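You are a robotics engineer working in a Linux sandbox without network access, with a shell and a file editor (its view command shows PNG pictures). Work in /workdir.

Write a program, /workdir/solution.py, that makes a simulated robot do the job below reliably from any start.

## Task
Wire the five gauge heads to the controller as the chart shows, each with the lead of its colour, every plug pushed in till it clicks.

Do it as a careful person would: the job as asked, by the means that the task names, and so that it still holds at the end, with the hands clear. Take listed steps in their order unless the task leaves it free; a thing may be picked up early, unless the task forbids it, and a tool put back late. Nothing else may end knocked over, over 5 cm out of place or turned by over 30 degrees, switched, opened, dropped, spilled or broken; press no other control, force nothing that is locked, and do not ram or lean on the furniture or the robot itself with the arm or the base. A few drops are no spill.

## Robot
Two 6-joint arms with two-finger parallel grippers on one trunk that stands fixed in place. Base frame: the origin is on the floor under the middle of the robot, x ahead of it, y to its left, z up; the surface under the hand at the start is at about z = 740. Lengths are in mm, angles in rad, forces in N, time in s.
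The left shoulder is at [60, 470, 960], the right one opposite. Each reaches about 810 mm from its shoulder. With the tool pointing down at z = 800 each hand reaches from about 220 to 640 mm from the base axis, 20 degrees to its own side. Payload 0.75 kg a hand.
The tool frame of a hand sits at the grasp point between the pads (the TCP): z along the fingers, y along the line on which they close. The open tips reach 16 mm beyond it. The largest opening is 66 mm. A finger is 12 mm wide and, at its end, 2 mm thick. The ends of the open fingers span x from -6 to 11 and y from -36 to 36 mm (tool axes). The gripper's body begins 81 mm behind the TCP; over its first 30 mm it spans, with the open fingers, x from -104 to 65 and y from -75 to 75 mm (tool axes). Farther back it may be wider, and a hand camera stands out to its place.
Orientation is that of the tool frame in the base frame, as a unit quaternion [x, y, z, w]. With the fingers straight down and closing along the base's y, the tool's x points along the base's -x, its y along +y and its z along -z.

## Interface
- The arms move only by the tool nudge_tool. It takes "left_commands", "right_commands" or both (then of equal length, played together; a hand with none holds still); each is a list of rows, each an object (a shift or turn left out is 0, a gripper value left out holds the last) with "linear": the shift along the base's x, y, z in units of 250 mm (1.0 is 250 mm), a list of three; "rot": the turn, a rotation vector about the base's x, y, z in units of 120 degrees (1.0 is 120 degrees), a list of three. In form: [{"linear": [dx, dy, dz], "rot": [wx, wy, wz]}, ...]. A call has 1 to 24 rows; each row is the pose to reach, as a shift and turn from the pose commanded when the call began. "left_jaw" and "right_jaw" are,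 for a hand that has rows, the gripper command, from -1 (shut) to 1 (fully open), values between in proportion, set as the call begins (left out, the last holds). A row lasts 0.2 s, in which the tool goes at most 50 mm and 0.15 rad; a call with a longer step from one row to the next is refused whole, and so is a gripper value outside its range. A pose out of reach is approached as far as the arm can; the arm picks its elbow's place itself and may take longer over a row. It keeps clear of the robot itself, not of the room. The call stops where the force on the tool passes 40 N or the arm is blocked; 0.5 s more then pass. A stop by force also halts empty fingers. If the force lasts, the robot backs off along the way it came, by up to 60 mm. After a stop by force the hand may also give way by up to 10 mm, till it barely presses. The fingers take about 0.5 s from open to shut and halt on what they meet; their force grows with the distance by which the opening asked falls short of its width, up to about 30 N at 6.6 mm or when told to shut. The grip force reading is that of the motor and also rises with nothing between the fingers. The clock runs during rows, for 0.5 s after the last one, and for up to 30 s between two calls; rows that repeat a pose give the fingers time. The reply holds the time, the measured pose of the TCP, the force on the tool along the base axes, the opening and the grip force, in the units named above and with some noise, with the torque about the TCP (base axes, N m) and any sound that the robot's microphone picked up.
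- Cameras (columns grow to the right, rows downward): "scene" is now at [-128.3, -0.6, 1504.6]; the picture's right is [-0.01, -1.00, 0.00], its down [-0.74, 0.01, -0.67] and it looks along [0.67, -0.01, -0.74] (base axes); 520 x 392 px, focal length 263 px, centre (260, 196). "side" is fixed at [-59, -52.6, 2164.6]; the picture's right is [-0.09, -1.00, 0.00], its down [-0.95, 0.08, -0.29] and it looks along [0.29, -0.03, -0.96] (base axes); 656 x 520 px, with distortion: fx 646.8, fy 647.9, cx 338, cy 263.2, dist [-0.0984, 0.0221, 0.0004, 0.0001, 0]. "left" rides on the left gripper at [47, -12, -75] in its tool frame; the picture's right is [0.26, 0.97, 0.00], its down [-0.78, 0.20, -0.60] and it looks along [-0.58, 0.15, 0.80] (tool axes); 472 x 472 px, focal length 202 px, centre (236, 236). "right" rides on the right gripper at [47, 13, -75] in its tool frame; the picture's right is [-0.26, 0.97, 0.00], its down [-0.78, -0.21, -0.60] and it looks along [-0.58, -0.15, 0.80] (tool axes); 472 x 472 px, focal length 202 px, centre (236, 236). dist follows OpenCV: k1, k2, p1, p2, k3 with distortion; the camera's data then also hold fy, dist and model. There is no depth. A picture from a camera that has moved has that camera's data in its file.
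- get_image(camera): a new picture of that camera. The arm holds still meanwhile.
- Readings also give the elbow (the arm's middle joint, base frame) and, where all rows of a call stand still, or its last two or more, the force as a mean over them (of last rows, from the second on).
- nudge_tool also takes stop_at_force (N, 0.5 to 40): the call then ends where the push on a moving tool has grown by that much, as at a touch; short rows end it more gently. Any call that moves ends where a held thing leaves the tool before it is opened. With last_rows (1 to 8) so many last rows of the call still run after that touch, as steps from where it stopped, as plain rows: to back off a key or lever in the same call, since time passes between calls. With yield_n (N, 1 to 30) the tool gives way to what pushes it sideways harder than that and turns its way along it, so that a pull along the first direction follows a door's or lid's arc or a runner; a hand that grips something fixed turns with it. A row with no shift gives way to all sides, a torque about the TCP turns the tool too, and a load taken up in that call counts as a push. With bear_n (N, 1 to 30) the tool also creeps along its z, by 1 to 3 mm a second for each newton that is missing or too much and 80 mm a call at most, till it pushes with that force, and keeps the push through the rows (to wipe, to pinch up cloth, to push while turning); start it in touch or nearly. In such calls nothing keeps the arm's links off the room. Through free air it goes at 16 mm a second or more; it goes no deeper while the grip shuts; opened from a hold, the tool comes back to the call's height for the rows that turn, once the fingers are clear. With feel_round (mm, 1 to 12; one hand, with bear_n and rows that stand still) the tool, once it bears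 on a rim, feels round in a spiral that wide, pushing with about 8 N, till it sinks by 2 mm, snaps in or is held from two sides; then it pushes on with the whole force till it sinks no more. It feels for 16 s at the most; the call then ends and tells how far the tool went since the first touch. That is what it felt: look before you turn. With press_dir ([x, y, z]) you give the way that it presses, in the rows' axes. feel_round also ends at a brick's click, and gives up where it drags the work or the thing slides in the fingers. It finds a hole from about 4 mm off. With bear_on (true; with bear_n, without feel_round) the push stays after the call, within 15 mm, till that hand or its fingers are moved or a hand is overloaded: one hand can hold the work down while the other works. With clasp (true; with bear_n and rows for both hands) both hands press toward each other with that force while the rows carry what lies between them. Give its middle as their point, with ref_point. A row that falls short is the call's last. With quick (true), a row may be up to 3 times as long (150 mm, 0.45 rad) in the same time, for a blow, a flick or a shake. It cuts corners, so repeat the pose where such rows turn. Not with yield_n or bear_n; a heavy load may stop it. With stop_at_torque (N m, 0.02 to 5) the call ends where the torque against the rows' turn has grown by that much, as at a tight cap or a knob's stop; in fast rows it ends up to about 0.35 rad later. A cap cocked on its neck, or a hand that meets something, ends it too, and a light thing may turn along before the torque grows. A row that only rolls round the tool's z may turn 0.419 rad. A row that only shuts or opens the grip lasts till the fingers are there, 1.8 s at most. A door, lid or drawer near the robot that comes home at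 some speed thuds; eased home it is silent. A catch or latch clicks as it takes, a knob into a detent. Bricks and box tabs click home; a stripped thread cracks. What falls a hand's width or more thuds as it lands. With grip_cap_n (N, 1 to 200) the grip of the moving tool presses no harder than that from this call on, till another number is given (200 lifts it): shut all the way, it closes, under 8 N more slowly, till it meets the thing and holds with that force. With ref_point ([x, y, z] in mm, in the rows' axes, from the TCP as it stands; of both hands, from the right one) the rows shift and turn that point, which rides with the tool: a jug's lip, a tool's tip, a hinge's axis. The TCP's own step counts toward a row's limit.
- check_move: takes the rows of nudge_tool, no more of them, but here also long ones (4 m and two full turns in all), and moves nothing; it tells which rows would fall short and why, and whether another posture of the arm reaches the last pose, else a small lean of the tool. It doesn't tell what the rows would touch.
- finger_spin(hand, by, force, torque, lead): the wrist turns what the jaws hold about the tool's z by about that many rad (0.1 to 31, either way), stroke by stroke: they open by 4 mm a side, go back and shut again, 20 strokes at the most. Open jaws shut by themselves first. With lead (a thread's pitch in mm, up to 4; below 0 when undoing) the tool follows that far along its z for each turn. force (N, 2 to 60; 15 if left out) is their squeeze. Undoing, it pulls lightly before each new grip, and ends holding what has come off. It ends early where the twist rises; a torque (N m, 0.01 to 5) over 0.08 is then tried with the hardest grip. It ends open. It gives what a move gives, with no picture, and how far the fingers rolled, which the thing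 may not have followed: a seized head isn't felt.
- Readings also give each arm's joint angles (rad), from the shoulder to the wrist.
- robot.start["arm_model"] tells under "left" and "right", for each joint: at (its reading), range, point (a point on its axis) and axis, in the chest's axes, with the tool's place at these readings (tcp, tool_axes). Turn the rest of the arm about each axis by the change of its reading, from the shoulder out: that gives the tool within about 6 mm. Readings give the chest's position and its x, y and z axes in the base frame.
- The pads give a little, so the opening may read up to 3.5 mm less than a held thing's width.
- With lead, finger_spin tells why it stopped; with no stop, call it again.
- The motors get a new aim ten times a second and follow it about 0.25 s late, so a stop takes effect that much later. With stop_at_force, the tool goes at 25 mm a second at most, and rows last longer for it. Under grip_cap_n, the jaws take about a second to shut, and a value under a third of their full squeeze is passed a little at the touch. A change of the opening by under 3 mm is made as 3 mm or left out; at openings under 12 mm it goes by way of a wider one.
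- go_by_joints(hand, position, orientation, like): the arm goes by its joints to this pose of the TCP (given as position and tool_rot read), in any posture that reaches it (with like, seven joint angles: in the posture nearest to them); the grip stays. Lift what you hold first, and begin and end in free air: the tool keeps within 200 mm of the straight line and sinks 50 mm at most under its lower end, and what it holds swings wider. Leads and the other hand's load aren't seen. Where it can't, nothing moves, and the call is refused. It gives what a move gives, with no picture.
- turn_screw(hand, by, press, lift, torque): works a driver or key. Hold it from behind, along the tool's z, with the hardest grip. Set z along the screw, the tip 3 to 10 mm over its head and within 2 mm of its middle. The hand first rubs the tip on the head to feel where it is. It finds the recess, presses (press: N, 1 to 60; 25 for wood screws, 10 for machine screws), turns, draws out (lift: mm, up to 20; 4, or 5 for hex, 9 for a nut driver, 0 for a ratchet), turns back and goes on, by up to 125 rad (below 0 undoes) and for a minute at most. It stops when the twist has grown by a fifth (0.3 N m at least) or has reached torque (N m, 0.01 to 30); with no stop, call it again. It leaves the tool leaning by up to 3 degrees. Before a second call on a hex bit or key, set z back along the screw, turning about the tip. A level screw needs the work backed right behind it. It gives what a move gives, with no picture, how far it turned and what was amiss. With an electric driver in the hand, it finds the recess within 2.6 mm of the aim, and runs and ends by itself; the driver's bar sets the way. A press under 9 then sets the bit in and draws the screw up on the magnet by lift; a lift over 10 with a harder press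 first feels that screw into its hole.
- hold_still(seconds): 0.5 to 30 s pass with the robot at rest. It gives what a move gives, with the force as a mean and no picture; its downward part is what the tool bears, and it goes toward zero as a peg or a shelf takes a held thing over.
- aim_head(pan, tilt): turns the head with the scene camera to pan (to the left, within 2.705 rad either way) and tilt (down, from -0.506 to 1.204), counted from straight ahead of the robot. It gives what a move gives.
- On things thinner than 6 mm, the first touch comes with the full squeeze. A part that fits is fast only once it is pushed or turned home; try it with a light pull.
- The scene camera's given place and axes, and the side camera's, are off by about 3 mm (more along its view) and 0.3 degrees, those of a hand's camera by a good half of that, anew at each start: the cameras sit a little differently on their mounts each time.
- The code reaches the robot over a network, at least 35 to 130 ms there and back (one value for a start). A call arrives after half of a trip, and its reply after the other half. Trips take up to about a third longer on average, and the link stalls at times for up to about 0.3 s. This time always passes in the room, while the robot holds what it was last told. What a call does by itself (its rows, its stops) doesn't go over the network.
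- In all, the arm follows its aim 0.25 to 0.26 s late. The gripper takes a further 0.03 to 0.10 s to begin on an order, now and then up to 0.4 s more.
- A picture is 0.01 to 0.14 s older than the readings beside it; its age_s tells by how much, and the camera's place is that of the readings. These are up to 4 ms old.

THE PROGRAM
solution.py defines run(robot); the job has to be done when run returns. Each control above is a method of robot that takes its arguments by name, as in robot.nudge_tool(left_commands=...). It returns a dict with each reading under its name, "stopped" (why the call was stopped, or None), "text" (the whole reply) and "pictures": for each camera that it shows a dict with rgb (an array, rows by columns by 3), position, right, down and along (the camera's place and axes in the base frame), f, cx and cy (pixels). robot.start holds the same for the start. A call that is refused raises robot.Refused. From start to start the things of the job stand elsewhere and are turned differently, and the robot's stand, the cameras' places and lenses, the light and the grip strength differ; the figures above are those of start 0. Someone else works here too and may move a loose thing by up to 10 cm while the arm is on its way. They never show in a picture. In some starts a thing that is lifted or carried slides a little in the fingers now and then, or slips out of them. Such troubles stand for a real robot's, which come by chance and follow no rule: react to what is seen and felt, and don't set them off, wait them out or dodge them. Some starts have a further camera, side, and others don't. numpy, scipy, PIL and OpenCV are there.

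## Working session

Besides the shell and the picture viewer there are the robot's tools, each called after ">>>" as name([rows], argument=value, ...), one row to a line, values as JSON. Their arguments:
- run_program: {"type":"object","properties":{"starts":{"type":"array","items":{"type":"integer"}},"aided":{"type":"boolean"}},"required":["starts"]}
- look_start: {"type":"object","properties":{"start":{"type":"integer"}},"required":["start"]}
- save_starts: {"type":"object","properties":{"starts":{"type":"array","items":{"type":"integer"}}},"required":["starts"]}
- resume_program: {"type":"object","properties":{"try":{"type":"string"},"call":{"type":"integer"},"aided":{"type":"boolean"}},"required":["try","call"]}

Start 0 reads:
clock: 0.0
left_position: [287.4, 38.9, 1060.8]
left_tool_rot: [0.0, 1.0, 0.006, -0.003]
left_wrist_force: [0.0, 0.4, -0.3]
left_moment: [-0.04, 0.0, 0.0]
left_grip_width: 65.9
left_gripper_force: 0.1
left_joint angles: [1.086, 0.51, 0.0, 0.834, 0.0, 1.813, 1.084]
left_elbow: [151.9, 295.0, 1193.1]
right_position: [403.2, -244.5, 1017.3]
right_tool_rot: [-0.002, 1.0, -0.003, -0.004]
right_wrist_force: [0.2, 0.5, -0.3]
right_moment: [0.01, -0.02, 0.01]
right_grip_width: 65.9
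right_gripper_force: 0.0
right_joint angles: [0.581, 0.185, 0.0, 1.475, 0.0, 1.492, 0.578]
right_elbow: [154.8, -406.9, 1244.0]
chest position: [-0.1, 0.0, 960.1]
chest axes: [[1.0, 0.0, 0.0], [0.0, 1.0, 0.0], [0.0, 0.0, 1.0]]
head pan, tilt: [-0.007, 0.84]
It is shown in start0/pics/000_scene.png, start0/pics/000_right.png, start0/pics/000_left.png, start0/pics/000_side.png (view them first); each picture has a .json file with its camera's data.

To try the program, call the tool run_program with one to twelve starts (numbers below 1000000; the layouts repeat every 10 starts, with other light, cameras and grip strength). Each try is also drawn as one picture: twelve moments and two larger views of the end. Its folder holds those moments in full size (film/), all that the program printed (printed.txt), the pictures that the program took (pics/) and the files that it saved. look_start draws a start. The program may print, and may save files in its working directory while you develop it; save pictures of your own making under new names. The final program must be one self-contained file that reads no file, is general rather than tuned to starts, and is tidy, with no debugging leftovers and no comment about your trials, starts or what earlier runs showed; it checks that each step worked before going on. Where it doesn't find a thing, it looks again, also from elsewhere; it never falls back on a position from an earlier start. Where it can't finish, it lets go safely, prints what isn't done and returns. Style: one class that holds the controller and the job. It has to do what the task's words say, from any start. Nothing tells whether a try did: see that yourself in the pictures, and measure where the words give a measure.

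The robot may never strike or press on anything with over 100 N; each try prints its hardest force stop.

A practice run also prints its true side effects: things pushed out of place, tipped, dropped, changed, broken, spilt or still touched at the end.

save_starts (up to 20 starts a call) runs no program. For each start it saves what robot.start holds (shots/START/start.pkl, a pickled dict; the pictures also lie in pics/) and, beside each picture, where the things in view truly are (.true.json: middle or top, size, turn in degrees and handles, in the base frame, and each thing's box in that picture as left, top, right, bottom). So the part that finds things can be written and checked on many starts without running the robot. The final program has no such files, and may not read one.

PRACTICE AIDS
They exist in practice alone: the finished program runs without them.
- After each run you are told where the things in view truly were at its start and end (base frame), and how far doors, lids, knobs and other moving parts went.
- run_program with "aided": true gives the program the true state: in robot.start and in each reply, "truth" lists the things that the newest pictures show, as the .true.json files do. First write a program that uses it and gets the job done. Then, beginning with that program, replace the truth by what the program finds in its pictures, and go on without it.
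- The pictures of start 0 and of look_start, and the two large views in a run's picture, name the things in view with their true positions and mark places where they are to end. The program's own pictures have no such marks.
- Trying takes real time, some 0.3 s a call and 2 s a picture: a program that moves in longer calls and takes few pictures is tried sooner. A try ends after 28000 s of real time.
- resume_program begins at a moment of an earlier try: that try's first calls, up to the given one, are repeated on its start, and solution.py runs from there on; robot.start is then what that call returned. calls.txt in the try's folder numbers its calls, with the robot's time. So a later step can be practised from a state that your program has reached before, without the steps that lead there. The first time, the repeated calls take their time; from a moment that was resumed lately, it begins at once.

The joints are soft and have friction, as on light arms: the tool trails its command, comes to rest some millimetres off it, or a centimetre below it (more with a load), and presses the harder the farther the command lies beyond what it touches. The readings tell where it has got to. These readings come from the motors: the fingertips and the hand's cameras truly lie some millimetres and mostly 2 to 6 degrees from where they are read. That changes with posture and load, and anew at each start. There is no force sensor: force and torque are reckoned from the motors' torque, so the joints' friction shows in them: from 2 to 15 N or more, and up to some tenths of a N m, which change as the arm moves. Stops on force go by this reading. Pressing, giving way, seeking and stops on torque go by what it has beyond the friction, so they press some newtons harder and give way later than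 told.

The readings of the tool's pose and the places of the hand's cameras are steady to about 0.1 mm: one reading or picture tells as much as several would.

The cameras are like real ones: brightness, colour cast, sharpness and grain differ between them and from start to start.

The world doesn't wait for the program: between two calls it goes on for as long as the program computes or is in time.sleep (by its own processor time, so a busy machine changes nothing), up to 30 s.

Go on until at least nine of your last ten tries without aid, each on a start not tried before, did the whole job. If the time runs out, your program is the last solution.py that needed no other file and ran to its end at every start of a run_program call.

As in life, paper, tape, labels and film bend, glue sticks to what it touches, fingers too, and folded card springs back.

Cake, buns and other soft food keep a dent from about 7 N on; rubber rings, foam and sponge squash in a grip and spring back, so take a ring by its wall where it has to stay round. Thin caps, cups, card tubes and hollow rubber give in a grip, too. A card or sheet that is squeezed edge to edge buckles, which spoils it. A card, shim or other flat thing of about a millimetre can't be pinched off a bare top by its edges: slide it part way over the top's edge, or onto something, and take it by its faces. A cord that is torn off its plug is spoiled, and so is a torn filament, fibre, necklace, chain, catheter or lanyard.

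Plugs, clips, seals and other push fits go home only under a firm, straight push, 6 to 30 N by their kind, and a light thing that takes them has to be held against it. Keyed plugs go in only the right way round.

```bash
cd /workdir; ls -laR . | head -50; cat start0/pics/*.json; nproc; free -g; python3 -V; python3 -c "import cv2, scipy, numpy; print(cv2.__version__, scipy.__version__, numpy.__version__)"
```

```text
.:
total 16
drwxr-xr-x  4 agent agent 4096 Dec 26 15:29 .
drwxr-xr-x 22 root  root  4096 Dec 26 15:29 ..
drwxr-xr-x  2 agent agent 4096 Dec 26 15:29 pics
drwxr-xr-x  3 agent agent 4096 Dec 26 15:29 start0

./pics:
total 8
drwxr-xr-x 2 agent agent 4096 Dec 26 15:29 .
drwxr-xr-x 4 agent agent 4096 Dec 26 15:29 ..

./start0:
total 12
drwxr-xr-x 3 agent agent 4096 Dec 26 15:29 .
drwxr-xr-x 4 agent agent 4096 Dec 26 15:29 ..
drwxr-xr-x 2 agent agent 4096 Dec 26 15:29 pics

./start0/pics:
total 1508
drwxr-xr-x 2 agent agent   4096 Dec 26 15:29 .
drwxr-xr-x 3 agent agent   4096 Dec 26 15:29 ..
-rw-r--r-- 1 agent agent    195 Jan  1  1970 000_left.json
-rw-r--r-- 1 agent agent 344366 Jan  1  1970 000_left.png
-rw-r--r-- 1 agent agent    199 Jan  1  1970 000_right.json
-rw-r--r-- 1 agent agent 344393 Jan  1  1970 000_right.png
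-rw-r--r-- 1 agent agent    194 Jan  1  1970 000_scene.json
-rw-r--r-- 1 agent agent 308200 Jan  1  1970 000_scene.png
-rw-r--r-- 1 agent agent    272 Jan  1  1970 000_side.json
-rw-r--r-- 1 agent agent 509848 Jan  1  1970 000_side.png
{"position": [241.5, 24.7, 1136.3], "right": [-0.2537, 0.9672, 0.0133], "down": [0.7805, 0.1966, 0.5935], "along": [0.5713, 0.1609, -0.8048], "f": 201.7, "cx": 236.0, "cy": 236.0, "age_s": 0.111}{"position": [357.6, -232.0, 1093.6], "right": [0.2552, 0.9668, -0.0089], "down": [0.7815, -0.2008, 0.5909], "along": [0.5695, -0.1577, -0.8068], "f": 201.7, "cx": 236.0, "cy": 236.0, "age_s": 0.089}{"position": [-128.3, -0.6, 1504.6], "right": [-0.0078, -1.0, 0.0], "down": [-0.7448, 0.0058, -0.6672], "along": [0.6672, -0.0052, -0.7449], "f": 263.2, "cx": 260.0, "cy": 196.0, "age_s": 0.079}{"position": [-59.0, -52.6, 2164.6], "right": [-0.088, -0.9961, 0.0], "down": [-0.9523, 0.0841, -0.2933], "along": [0.2922, -0.0258, -0.956], "f": 646.8, "cx": 338.0, "cy": 263.2, "fy": 647.9, "dist": [-0.0984, 0.0221, 0.0004, 0.0001, 0], "model": "radial", "age_s": 0.08}2
               total        used        free      shared  buff/cache   available
Mem:               3           0           3           0           0           3
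Swap:              0           0           0
Python 3.13.15
4.12.0 1.16.1 2.3.5
```

View /workdir/start0/pics/000_scene.png

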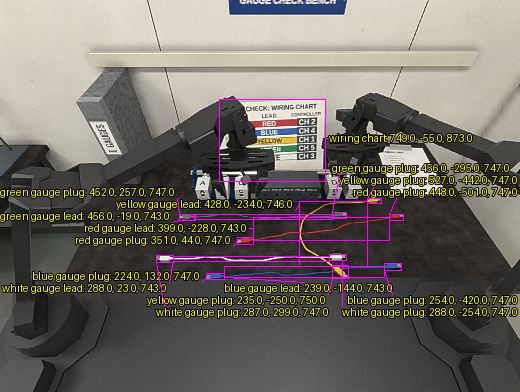

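View /workdir/start0/pics/000_right.png

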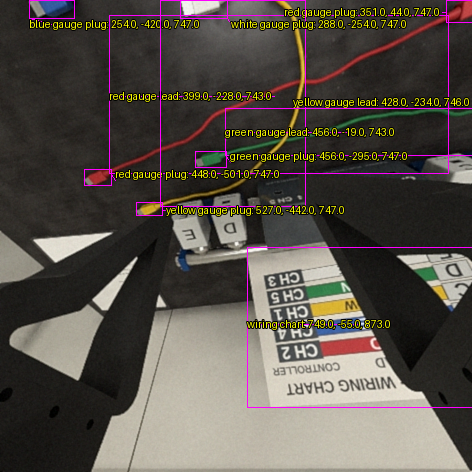

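View /workdir/start0/pics/000_left.png

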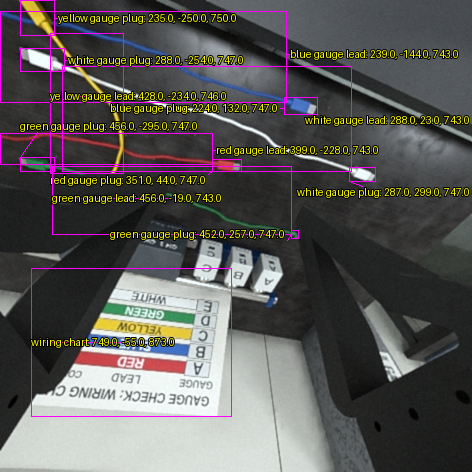

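View /workdir/start0/pics/000_side.png

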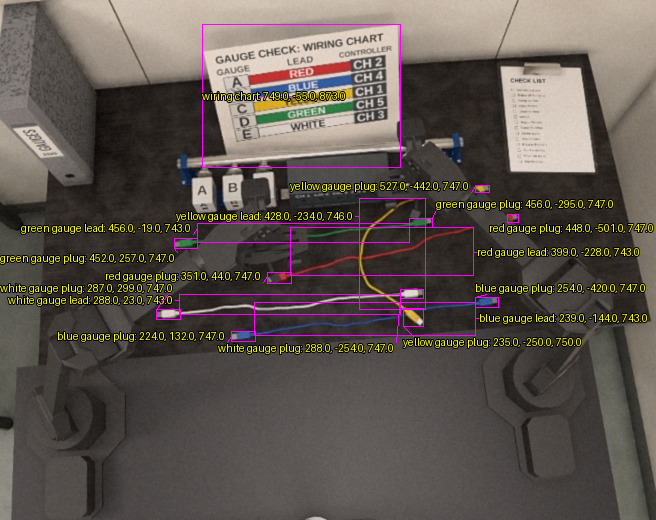

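>>> save_starts(starts=[0,1,2,3,4,5,6,7,8,9,10,11,12,13,14,15,16,17,18,19])

```text
shots/0: start.pkl, pics/000_scene.true.json, pics/000_right.true.json, pics/000_left.true.json, pics/000_side.true.json
shots/1: start.pkl, pics/000_scene.true.json, pics/000_right.true.json, pics/000_left.true.json, pics/000_side.true.json
shots/2: start.pkl, pics/000_scene.true.json, pics/000_right.true.json, pics/000_left.true.json, pics/000_side.true.json
shots/3: start.pkl, pics/000_scene.true.json, pics/000_right.true.json, pics/000_left.true.json, pics/000_side.true.json
shots/4: start.pkl, pics/000_scene.true.json, pics/000_right.true.json, pics/000_left.true.json, pics/000_side.true.json
shots/5: start.pkl, pics/000_scene.true.json, pics/000_right.true.json, pics/000_left.true.json, pics/000_side.true.json
shots/6: start.pkl, pics/000_scene.true.json, pics/000_right.true.json, pics/000_left.true.json, pics/000_side.true.json
shots/7: start.pkl, pics/000_scene.true.json, pics/000_right.true.json, pics/000_left.true.json, pics/000_side.true.json
shots/8: start.pkl, pics/000_scene.true.json, pics/000_right.true.json, pics/000_left.true.json, pics/000_side.true.json
shots/9: start.pkl, pics/000_scene.true.json, pics/000_right.true.json, pics/000_left.true.json, pics/000_side.true.json
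shots/10: start.pkl, pics/000_scene.true.json, pics/000_right.true.json, pics/000_left.true.json, pics/000_side.true.json
shots/11: start.pkl, pics/000_scene.true.json, pics/000_right.true.json, pics/000_left.true.json, pics/000_side.true.json
shots/12: start.pkl, pics/000_scene.true.json, pics/000_right.true.json, pics/000_left.true.json, pics/000_side.true.json
shots/13: start.pkl, pics/000_scene.true.json, pics/000_right.true.json, pics/000_left.true.json, pics/000_side.true.json
shots/14: start.pkl, pics/000_scene.true.json, pics/000_right.true.json, pics/000_left.true.json, pics/000_side.true.json
shots/15: start.pkl, pics/000_scene.true.json, pics/000_right.true.json, pics/000_left.true.json, pics/000_side.true.json
shots/16: start.pkl, pics/000_scene.true.json, pics/000_right.true.json, pics/000_left.true.json, pics/000_side.true.json
shots/17: start.pkl, pics/000_scene.true.json, pics/000_right.true.json, pics/000_left.true.json, pics/000_side.true.json
shots/18: start.pkl, pics/000_scene.true.json, pics/000_right.true.json, pics/000_left.true.json, pics/000_side.true.json
shots/19: start.pkl, pics/000_scene.true.json, pics/000_right.true.json, pics/000_left.true.json, pics/000_side.true.json
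```

```bash
cd /workdir; ls -R shots/0; python3 -c "
import json
for n in ['scene','side']:
    d=json.load(open(f'shots/0/pics/000_{n}.true.json'))
    print(n, type(d))
    if isinstance(d,dict):
        for k,v in d.items():
            if isinstance(v,list):
                print(k)
                for x in v: print('  ',x)
            else: print(k,v)
    else:
        for x in d: print('  ',x)
import pickle
s=pickle.load(open('shots/0/start.pkl','rb'))
for k,v in s.items():
    if k=='pictures':
        for c,p in v.items(): print(c,{a:(b if a!='rgb' else b.shape) for a,b in p.items()})
    else: print(k,v)
"; pip list 2>/dev/null; which gcc g++ cc
```

```text
shots/0:
pics
start.pkl

shots/0/pics:
000_left.json
000_left.png
000_left.true.json
000_right.json
000_right.png
000_right.true.json
000_scene.json
000_scene.png
000_scene.true.json
000_side.json
000_side.png
000_side.true.json
scene <class 'dict'>
time_s 0.0
things
   {'name': 'red gauge lead', 'centre': [399.0, -228.0, 743.0], 'corners': [[444.0, -476.0, 747.0], [355.0, 20.0, 747.0], [355.0, 20.0, 747.0], [444.0, -476.0, 747.0]], 'top_z': 747.0, 'box': [253, 217, 389, 240]}
   {'name': 'red gauge plug', 'centre': [351.0, 44.0, 747.0], 'size': [16.0, 14.0, 53.0], 'yaw': 10.0, 'tilt': 90, 'foot_top_z': [740.0, 754.0], 'box': [237, 237, 253, 244]}
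   {'name': 'red gauge plug', 'centre': [448.0, -501.0, 747.0], 'size': [16.0, 14.0, 53.0], 'yaw': -170.0, 'tilt': 90, 'foot_top_z': [740.0, 754.0], 'box': [389, 214, 403, 220]}
   {'name': 'blue gauge lead', 'centre': [239.0, -144.0, 743.0], 'corners': [[252.0, -396.0, 747.0], [225.0, 107.0, 747.0], [225.0, 107.0, 747.0], [252.0, -396.0, 747.0]], 'top_z': 747.0, 'box': [224, 266, 384, 277]}
   {'name': 'blue gauge plug', 'centre': [224.0, 132.0, 747.0], 'size': [16.0, 14.0, 53.0], 'yaw': 3.0, 'tilt': 90, 'foot_top_z': [740.0, 754.0], 'box': [206, 273, 224, 279]}
   {'name': 'blue gauge plug', 'centre': [254.0, -420.0, 747.0], 'size': [16.0, 14.0, 53.0], 'yaw': -177.0, 'tilt': 90, 'foot_top_z': [740.0, 754.0], 'box': [384, 263, 401, 270]}
   {'name': 'yellow gauge lead', 'centre': [428.0, -234.0, 746.0], 'corners': [[518.0, -281.0, 742.0], [352.0, -147.0, 746.0], [252.0, -233.0, 753.0], [524.0, -418.0, 747.0]], 'top_z': 753.0, 'box': [299, 201, 367, 266]}
   {'name': 'yellow gauge plug', 'centre': [235.0, -250.0, 750.0], 'size': [16.0, 14.0, 53.0], 'yaw': 134.0, 'tilt': 82, 'foot_top_z': [738.0, 761.0], 'box': [332, 265, 348, 278]}
   {'name': 'yellow gauge plug', 'centre': [527.0, -442.0, 747.0], 'size': [16.0, 14.0, 53.0], 'yaw': -173.0, 'tilt': 90, 'foot_top_z': [740.0, 754.0], 'box': [367, 198, 381, 203]}
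   {'name': 'green gauge lead', 'centre': [456.0, -19.0, 743.0], 'corners': [[455.0, -271.0, 747.0], [454.0, 232.0, 747.0], [454.0, 232.0, 747.0], [455.0, -271.0, 747.0]], 'top_z': 747.0, 'box': [194, 214, 332, 219]}
   {'name': 'green gauge plug', 'centre': [452.0, 257.0, 747.0], 'size': [16.0, 14.0, 53.0], 'yaw': 5.0, 'tilt': 90, 'foot_top_z': [740.0, 754.0], 'box': [179, 214, 195, 220]}
   {'name': 'green gauge plug', 'centre': [456.0, -295.0, 747.0], 'size': [16.0, 14.0, 53.0], 'yaw': -176.0, 'tilt': 90, 'foot_top_z': [740.0, 754.0], 'box': [332, 212, 346, 218]}
   {'name': 'white gauge lead', 'centre': [288.0, 23.0, 743.0], 'corners': [[288.0, -229.0, 747.0], [287.0, 275.0, 747.0], [287.0, 275.0, 747.0], [288.0, -229.0, 747.0]], 'top_z': 747.0, 'box': [173, 256, 329, 261]}
   {'name': 'white gauge plug', 'centre': [287.0, 299.0, 747.0], 'size': [16.0, 14.0, 53.0], 'yaw': 0.0, 'tilt': 90, 'foot_top_z': [740.0, 754.0], 'box': [156, 255, 173, 262]}
   {'name': 'white gauge plug', 'centre': [288.0, -254.0, 747.0], 'size': [16.0, 14.0, 53.0], 'yaw': -180.0, 'tilt': 90, 'foot_top_z': [740.0, 754.0], 'box': [329, 254, 346, 260]}
   {'name': 'wiring chart', 'centre': [749.0, -55.0, 873.0], 'size': [420.0, 193.0, 265.0], 'yaw': -86.0, 'tilt': 0, 'foot_top_z': [740.0, 1005.0], 'box': [219, 99, 325, 181]}
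side <class 'dict'>
time_s 0.0
things
   {'name': 'red gauge lead', 'centre': [399.0, -228.0, 743.0], 'corners': [[444.0, -476.0, 747.0], [355.0, 20.0, 747.0], [355.0, 20.0, 747.0], [444.0, -476.0, 747.0]], 'top_z': 747.0, 'box': [290, 227, 473, 275]}
   {'name': 'red gauge plug', 'centre': [351.0, 44.0, 747.0], 'size': [16.0, 14.0, 53.0], 'yaw': 10.0, 'tilt': 90, 'foot_top_z': [740.0, 754.0], 'box': [267, 272, 291, 283]}
   {'name': 'red gauge plug', 'centre': [448.0, -501.0, 747.0], 'size': [16.0, 14.0, 53.0], 'yaw': -170.0, 'tilt': 90, 'foot_top_z': [740.0, 754.0], 'box': [507, 214, 518, 222]}
   {'name': 'blue gauge lead', 'centre': [239.0, -144.0, 743.0], 'corners': [[252.0, -396.0, 747.0], [225.0, 107.0, 747.0], [225.0, 107.0, 747.0], [252.0, -396.0, 747.0]], 'top_z': 747.0, 'box': [254, 302, 475, 335]}
   {'name': 'blue gauge plug', 'centre': [224.0, 132.0, 747.0], 'size': [16.0, 14.0, 53.0], 'yaw': 3.0, 'tilt': 90, 'foot_top_z': [740.0, 754.0], 'box': [231, 331, 255, 341]}
   {'name': 'blue gauge plug', 'centre': [254.0, -420.0, 747.0], 'size': [16.0, 14.0, 53.0], 'yaw': -177.0, 'tilt': 90, 'foot_top_z': [740.0, 754.0], 'box': [475, 297, 498, 307]}
   {'name': 'yellow gauge lead', 'centre': [428.0, -234.0, 746.0], 'corners': [[518.0, -281.0, 742.0], [352.0, -147.0, 746.0], [252.0, -233.0, 753.0], [524.0, -418.0, 747.0]], 'top_z': 753.0, 'box': [359, 198, 425, 309]}
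   {'name': 'yellow gauge plug', 'centre': [235.0, -250.0, 750.0], 'size': [16.0, 14.0, 53.0], 'yaw': 134.0, 'tilt': 82, 'foot_top_z': [738.0, 761.0], 'box': [403, 308, 423, 326]}
   {'name': 'yellow gauge plug', 'centre': [527.0, -442.0, 747.0], 'size': [16.0, 14.0, 53.0], 'yaw': -173.0, 'tilt': 90, 'foot_top_z': [740.0, 754.0], 'box': [475, 185, 489, 192]}
   {'name': 'green gauge lead', 'centre': [456.0, -19.0, 743.0], 'corners': [[455.0, -271.0, 747.0], [454.0, 232.0, 747.0], [454.0, 232.0, 747.0], [455.0, -271.0, 747.0]], 'top_z': 747.0, 'box': [197, 223, 409, 242]}
   {'name': 'green gauge plug', 'centre': [452.0, 257.0, 747.0], 'size': [16.0, 14.0, 53.0], 'yaw': 5.0, 'tilt': 90, 'foot_top_z': [740.0, 754.0], 'box': [174, 238, 197, 248]}
   {'name': 'green gauge plug', 'centre': [456.0, -295.0, 747.0], 'size': [16.0, 14.0, 53.0], 'yaw': -176.0, 'tilt': 90, 'foot_top_z': [740.0, 754.0], 'box': [409, 218, 432, 227]}
   {'name': 'white gauge lead', 'centre': [288.0, 23.0, 743.0], 'corners': [[288.0, -229.0, 747.0], [287.0, 275.0, 747.0], [287.0, 275.0, 747.0], [288.0, -229.0, 747.0]], 'top_z': 747.0, 'box': [179, 294, 400, 314]}
   {'name': 'white gauge plug', 'centre': [287.0, 299.0, 747.0], 'size': [16.0, 14.0, 53.0], 'yaw': 0.0, 'tilt': 90, 'foot_top_z': [740.0, 754.0], 'box': [156, 309, 180, 319]}
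   {'name': 'white gauge plug', 'centre': [288.0, -254.0, 747.0], 'size': [16.0, 14.0, 53.0], 'yaw': -180.0, 'tilt': 90, 'foot_top_z': [740.0, 754.0], 'box': [400, 289, 423, 298]}
   {'name': 'wiring chart', 'centre': [749.0, -55.0, 873.0], 'size': [420.0, 193.0, 265.0], 'yaw': -86.0, 'tilt': 0, 'foot_top_z': [740.0, 1005.0], 'box': [202, 24, 400, 167]}
stopped None
text clock: 0.0
left_position: [287.4, 38.9, 1060.8]
left_tool_rot: [0.0, 1.0, 0.006, -0.003]
left_wrist_force: [0.0, 0.4, -0.3]
left_moment: [-0.04, 0.0, 0.0]
left_grip_width: 65.9
left_gripper_force: 0.1
left_joint angles: [1.086, 0.51, 0.0, 0.834, 0.0, 1.813, 1.084]
left_elbow: [151.9, 295.0, 1193.1]
right_position: [403.2, -244.5, 1017.3]
right_tool_rot: [-0.002, 1.0, -0.003, -0.004]
right_wrist_force: [0.2, 0.5, -0.3]
right_moment: [0.01, -0.02, 0.01]
right_grip_width: 65.9
right_gripper_force: 0.0
right_joint angles: [0.581, 0.185, 0.0, 1.475, 0.0, 1.492, 0.578]
right_elbow: [154.8, -406.9, 1244.0]
chest position: [-0.1, 0.0, 960.1]
chest axes: [[1.0, 0.0, 0.0], [0.0, 1.0, 0.0], [0.0, 0.0, 1.0]]
head pan, tilt: [-0.007, 0.84]
clock 0.0
left_position [287.4, 38.9, 1060.8]
left_tool_rot [0.0, 1.0, 0.006, -0.003]
left_wrist_force [0.0, 0.4, -0.3]
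left_moment [-0.04, 0.0, 0.0]
left_grip_width 65.9
left_gripper_force 0.1
left_joint angles [1.086, 0.51, 0.0, 0.834, 0.0, 1.813, 1.084]
left_elbow [151.9, 295.0, 1193.1]
right_position [403.2, -244.5, 1017.3]
right_tool_rot [-0.002, 1.0, -0.003, -0.004]
right_wrist_force [0.2, 0.5, -0.3]
right_moment [0.01, -0.02, 0.01]
right_grip_width 65.9
right_gripper_force 0.0
right_joint angles [0.581, 0.185, 0.0, 1.475, 0.0, 1.492, 0.578]
right_elbow [154.8, -406.9, 1244.0]
chest position [-0.1, 0.0, 960.1]
chest axes [[1.0, 0.0, 0.0], [0.0, 1.0, 0.0], [0.0, 0.0, 1.0]]
head pan, tilt [-0.007, 0.84]
scene {'position': array([-1.2830e+02, -6.0000e-01,  1.5046e+03]), 'right': array([-0.0078, -1.    ,  0.    ]), 'down': array([-0.7448,  0.0058, -0.6672]), 'along': array([ 0.6672, -0.0052, -0.7449]), 'f': 263.2, 'cx': 260.0, 'cy': 196.0, 'age_s': 0.079, 'rgb': (392, 520, 3)}
right {'position': array([ 357.6, -232. , 1093.6]), 'right': array([ 0.2552,  0.9668, -0.0089]), 'down': array([ 0.7815, -0.2008,  0.5909]), 'along': array([ 0.5695, -0.1577, -0.8068]), 'f': 201.7, 'cx': 236.0, 'cy': 236.0, 'age_s': 0.089, 'rgb': (472, 472, 3)}
left {'position': array([ 241.5,   24.7, 1136.3]), 'right': array([-0.2537,  0.9672,  0.0133]), 'down': array([0.7805, 0.1966, 0.5935]), 'along': array([ 0.5713,  0.1609, -0.8048]), 'f': 201.7, 'cx': 236.0, 'cy': 236.0, 'age_s': 0.111, 'rgb': (472, 472, 3)}
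side {'position': array([ -59. ,  -52.6, 2164.6]), 'right': array([-0.088 , -0.9961,  0.    ]), 'down': array([-0.9523,  0.0841, -0.2933]), 'along': array([ 0.2922, -0.0258, -0.956 ]), 'f': 646.8, 'cx': 338.0, 'cy': 263.2, 'fy': 647.9, 'dist': array([-0.0984,  0.0221,  0.0004,  0.0001,  0.    ]), 'model': 'radial', 'age_s': 0.08, 'rgb': (520, 656, 3)}
arm_model {'left': {'at': [1.08542, 0.50911, 0.0, 0.83357, 0.00052, 1.8134, 1.08402], 'range': [[-3.05433, 3.05433], [-1.81514, 1.22173], [0.0, 0.0], [0.03491, 3.10669], [-3.05433, 3.05433], [-1.8326, 2.19911], [-3.05433, 3.05433]], 'point': [[60.0, 470.0, -48.0], [60.0, 470.0, 0.0], [60.0, 470.0, 0.0], [152.5, 294.7, 232.9], [243.4, 122.4, 278.2], [288.8, 36.2, 300.8], [288.0, 37.5, 196.0]], 'axis': [[0.0, 0.0, -1.0], [0.8845, 0.4665, 0.0], [0.0, 0.0, 0.0], [0.8845, 0.4665, 0.0], [-0.4544, 0.8616, -0.2261], [0.8846, 0.4664, -0.0005], [0.0072, -0.0126, 0.9999]], 'slides': [False, False, False, False, False, False, False], 'tcp': [287.4, 38.7, 101.0], 'tool_axes': [[-1.0, 0.0007, 0.0064], [0.0008, 0.9999, 0.0126], [-0.0064, 0.0126, -0.9999]]}, 'right': {'at': [0.58119, 0.18535, 0.0, 1.47515, 0.00017, 1.49156, 0.57788], 'range': [[-3.05433, 3.05433], [-1.81514, 1.22173], [0.0, 0.0], [0.03491, 3.10669], [-3.05433, 3.05433], [-1.8326, 2.19911], [-3.05433, 3.05433]], 'point': [[60.0, -470.0, -48.1], [60.0, -470.0, 0.0], [60.0, -470.0, 0.0], [155.1, -407.5, 283.9], [321.6, -298.1, 265.9], [404.9, -243.4, 257.0], [403.9, -244.0, 152.2]], 'axis': [[0.0, 0.0, 1.0], [-0.5491, 0.8358, 0.0], [0.0, 0.0, 0.0], [-0.5491, 0.8358, 0.0], [0.8324, 0.5469, -0.0897], [-0.5491, 0.8358, 0.0001], [-0.009, -0.0058, -0.9999]], 'slides': [False, False, False, False, False, False, False], 'tcp': [403.1, -244.6, 57.2], 'tool_axes': [[-1.0, -0.0026, 0.0082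], [-0.0027, 1.0, -0.0057], [-0.0082, -0.0058, -1.0]]}}which: no gcc in (/usr/local/sbin:/usr/local/bin:/usr/sbin:/usr/bin:/sbin:/bin)
which: no g++ in (/usr/local/sbin:/usr/local/bin:/usr/sbin:/usr/bin:/sbin:/bin)
which: no cc in (/usr/local/sbin:/usr/local/bin:/usr/sbin:/usr/bin:/sbin:/bin)
```

```bash
cd /workdir; mkdir -p tmp; cat > tools.py <<'E'
import cv2, numpy as np, pickle, json, glob, os
def mont(ims, cols, out, scale=1, labels=None):
    ims=[cv2.imread(i) if isinstance(i,str) else i for i in ims]
    if scale!=1: ims=[cv2.resize(i,None,fx=scale,fy=scale,interpolation=cv2.INTER_CUBIC if scale>1 else cv2.INTER_AREA) for i in ims]
    h=max(i.shape[0] for i in ims); w=max(i.shape[1] for i in ims)
    rows=(len(ims)+cols-1)//cols
    M=np.zeros((rows*h,cols*w,3),np.uint8)
    for k,i in enumerate(ims):
        if i.ndim==2: i=cv2.cvtColor(i,cv2.COLOR_GRAY2BGR)
        i=i.copy()
        if labels: cv2.putText(i,str(labels[k]),(3,14),0,0.5,(0,255,255),1)
        M[(k//cols)*h:(k//cols)*h+i.shape[0],(k%cols)*w:(k%cols)*w+i.shape[1]]=i
    cv2.imwrite(out,M)
E
python3 -c "
from tools import *
mont([f'shots/{i}/pics/000_side.png' for i in range(6)],3,'tmp/a.png',labels=range(6))
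mont([f'shots/{i}/pics/000_side.png' for i in range(6,12)],3,'tmp/b.png',labels=range(6,12))
mont([f'shots/{i}/pics/000_scene.png' for i in range(12)],3,'tmp/c.png',labels=range(12))
"; ls shots/*/pics/000_side.png | wc -l
```

```text
20
```

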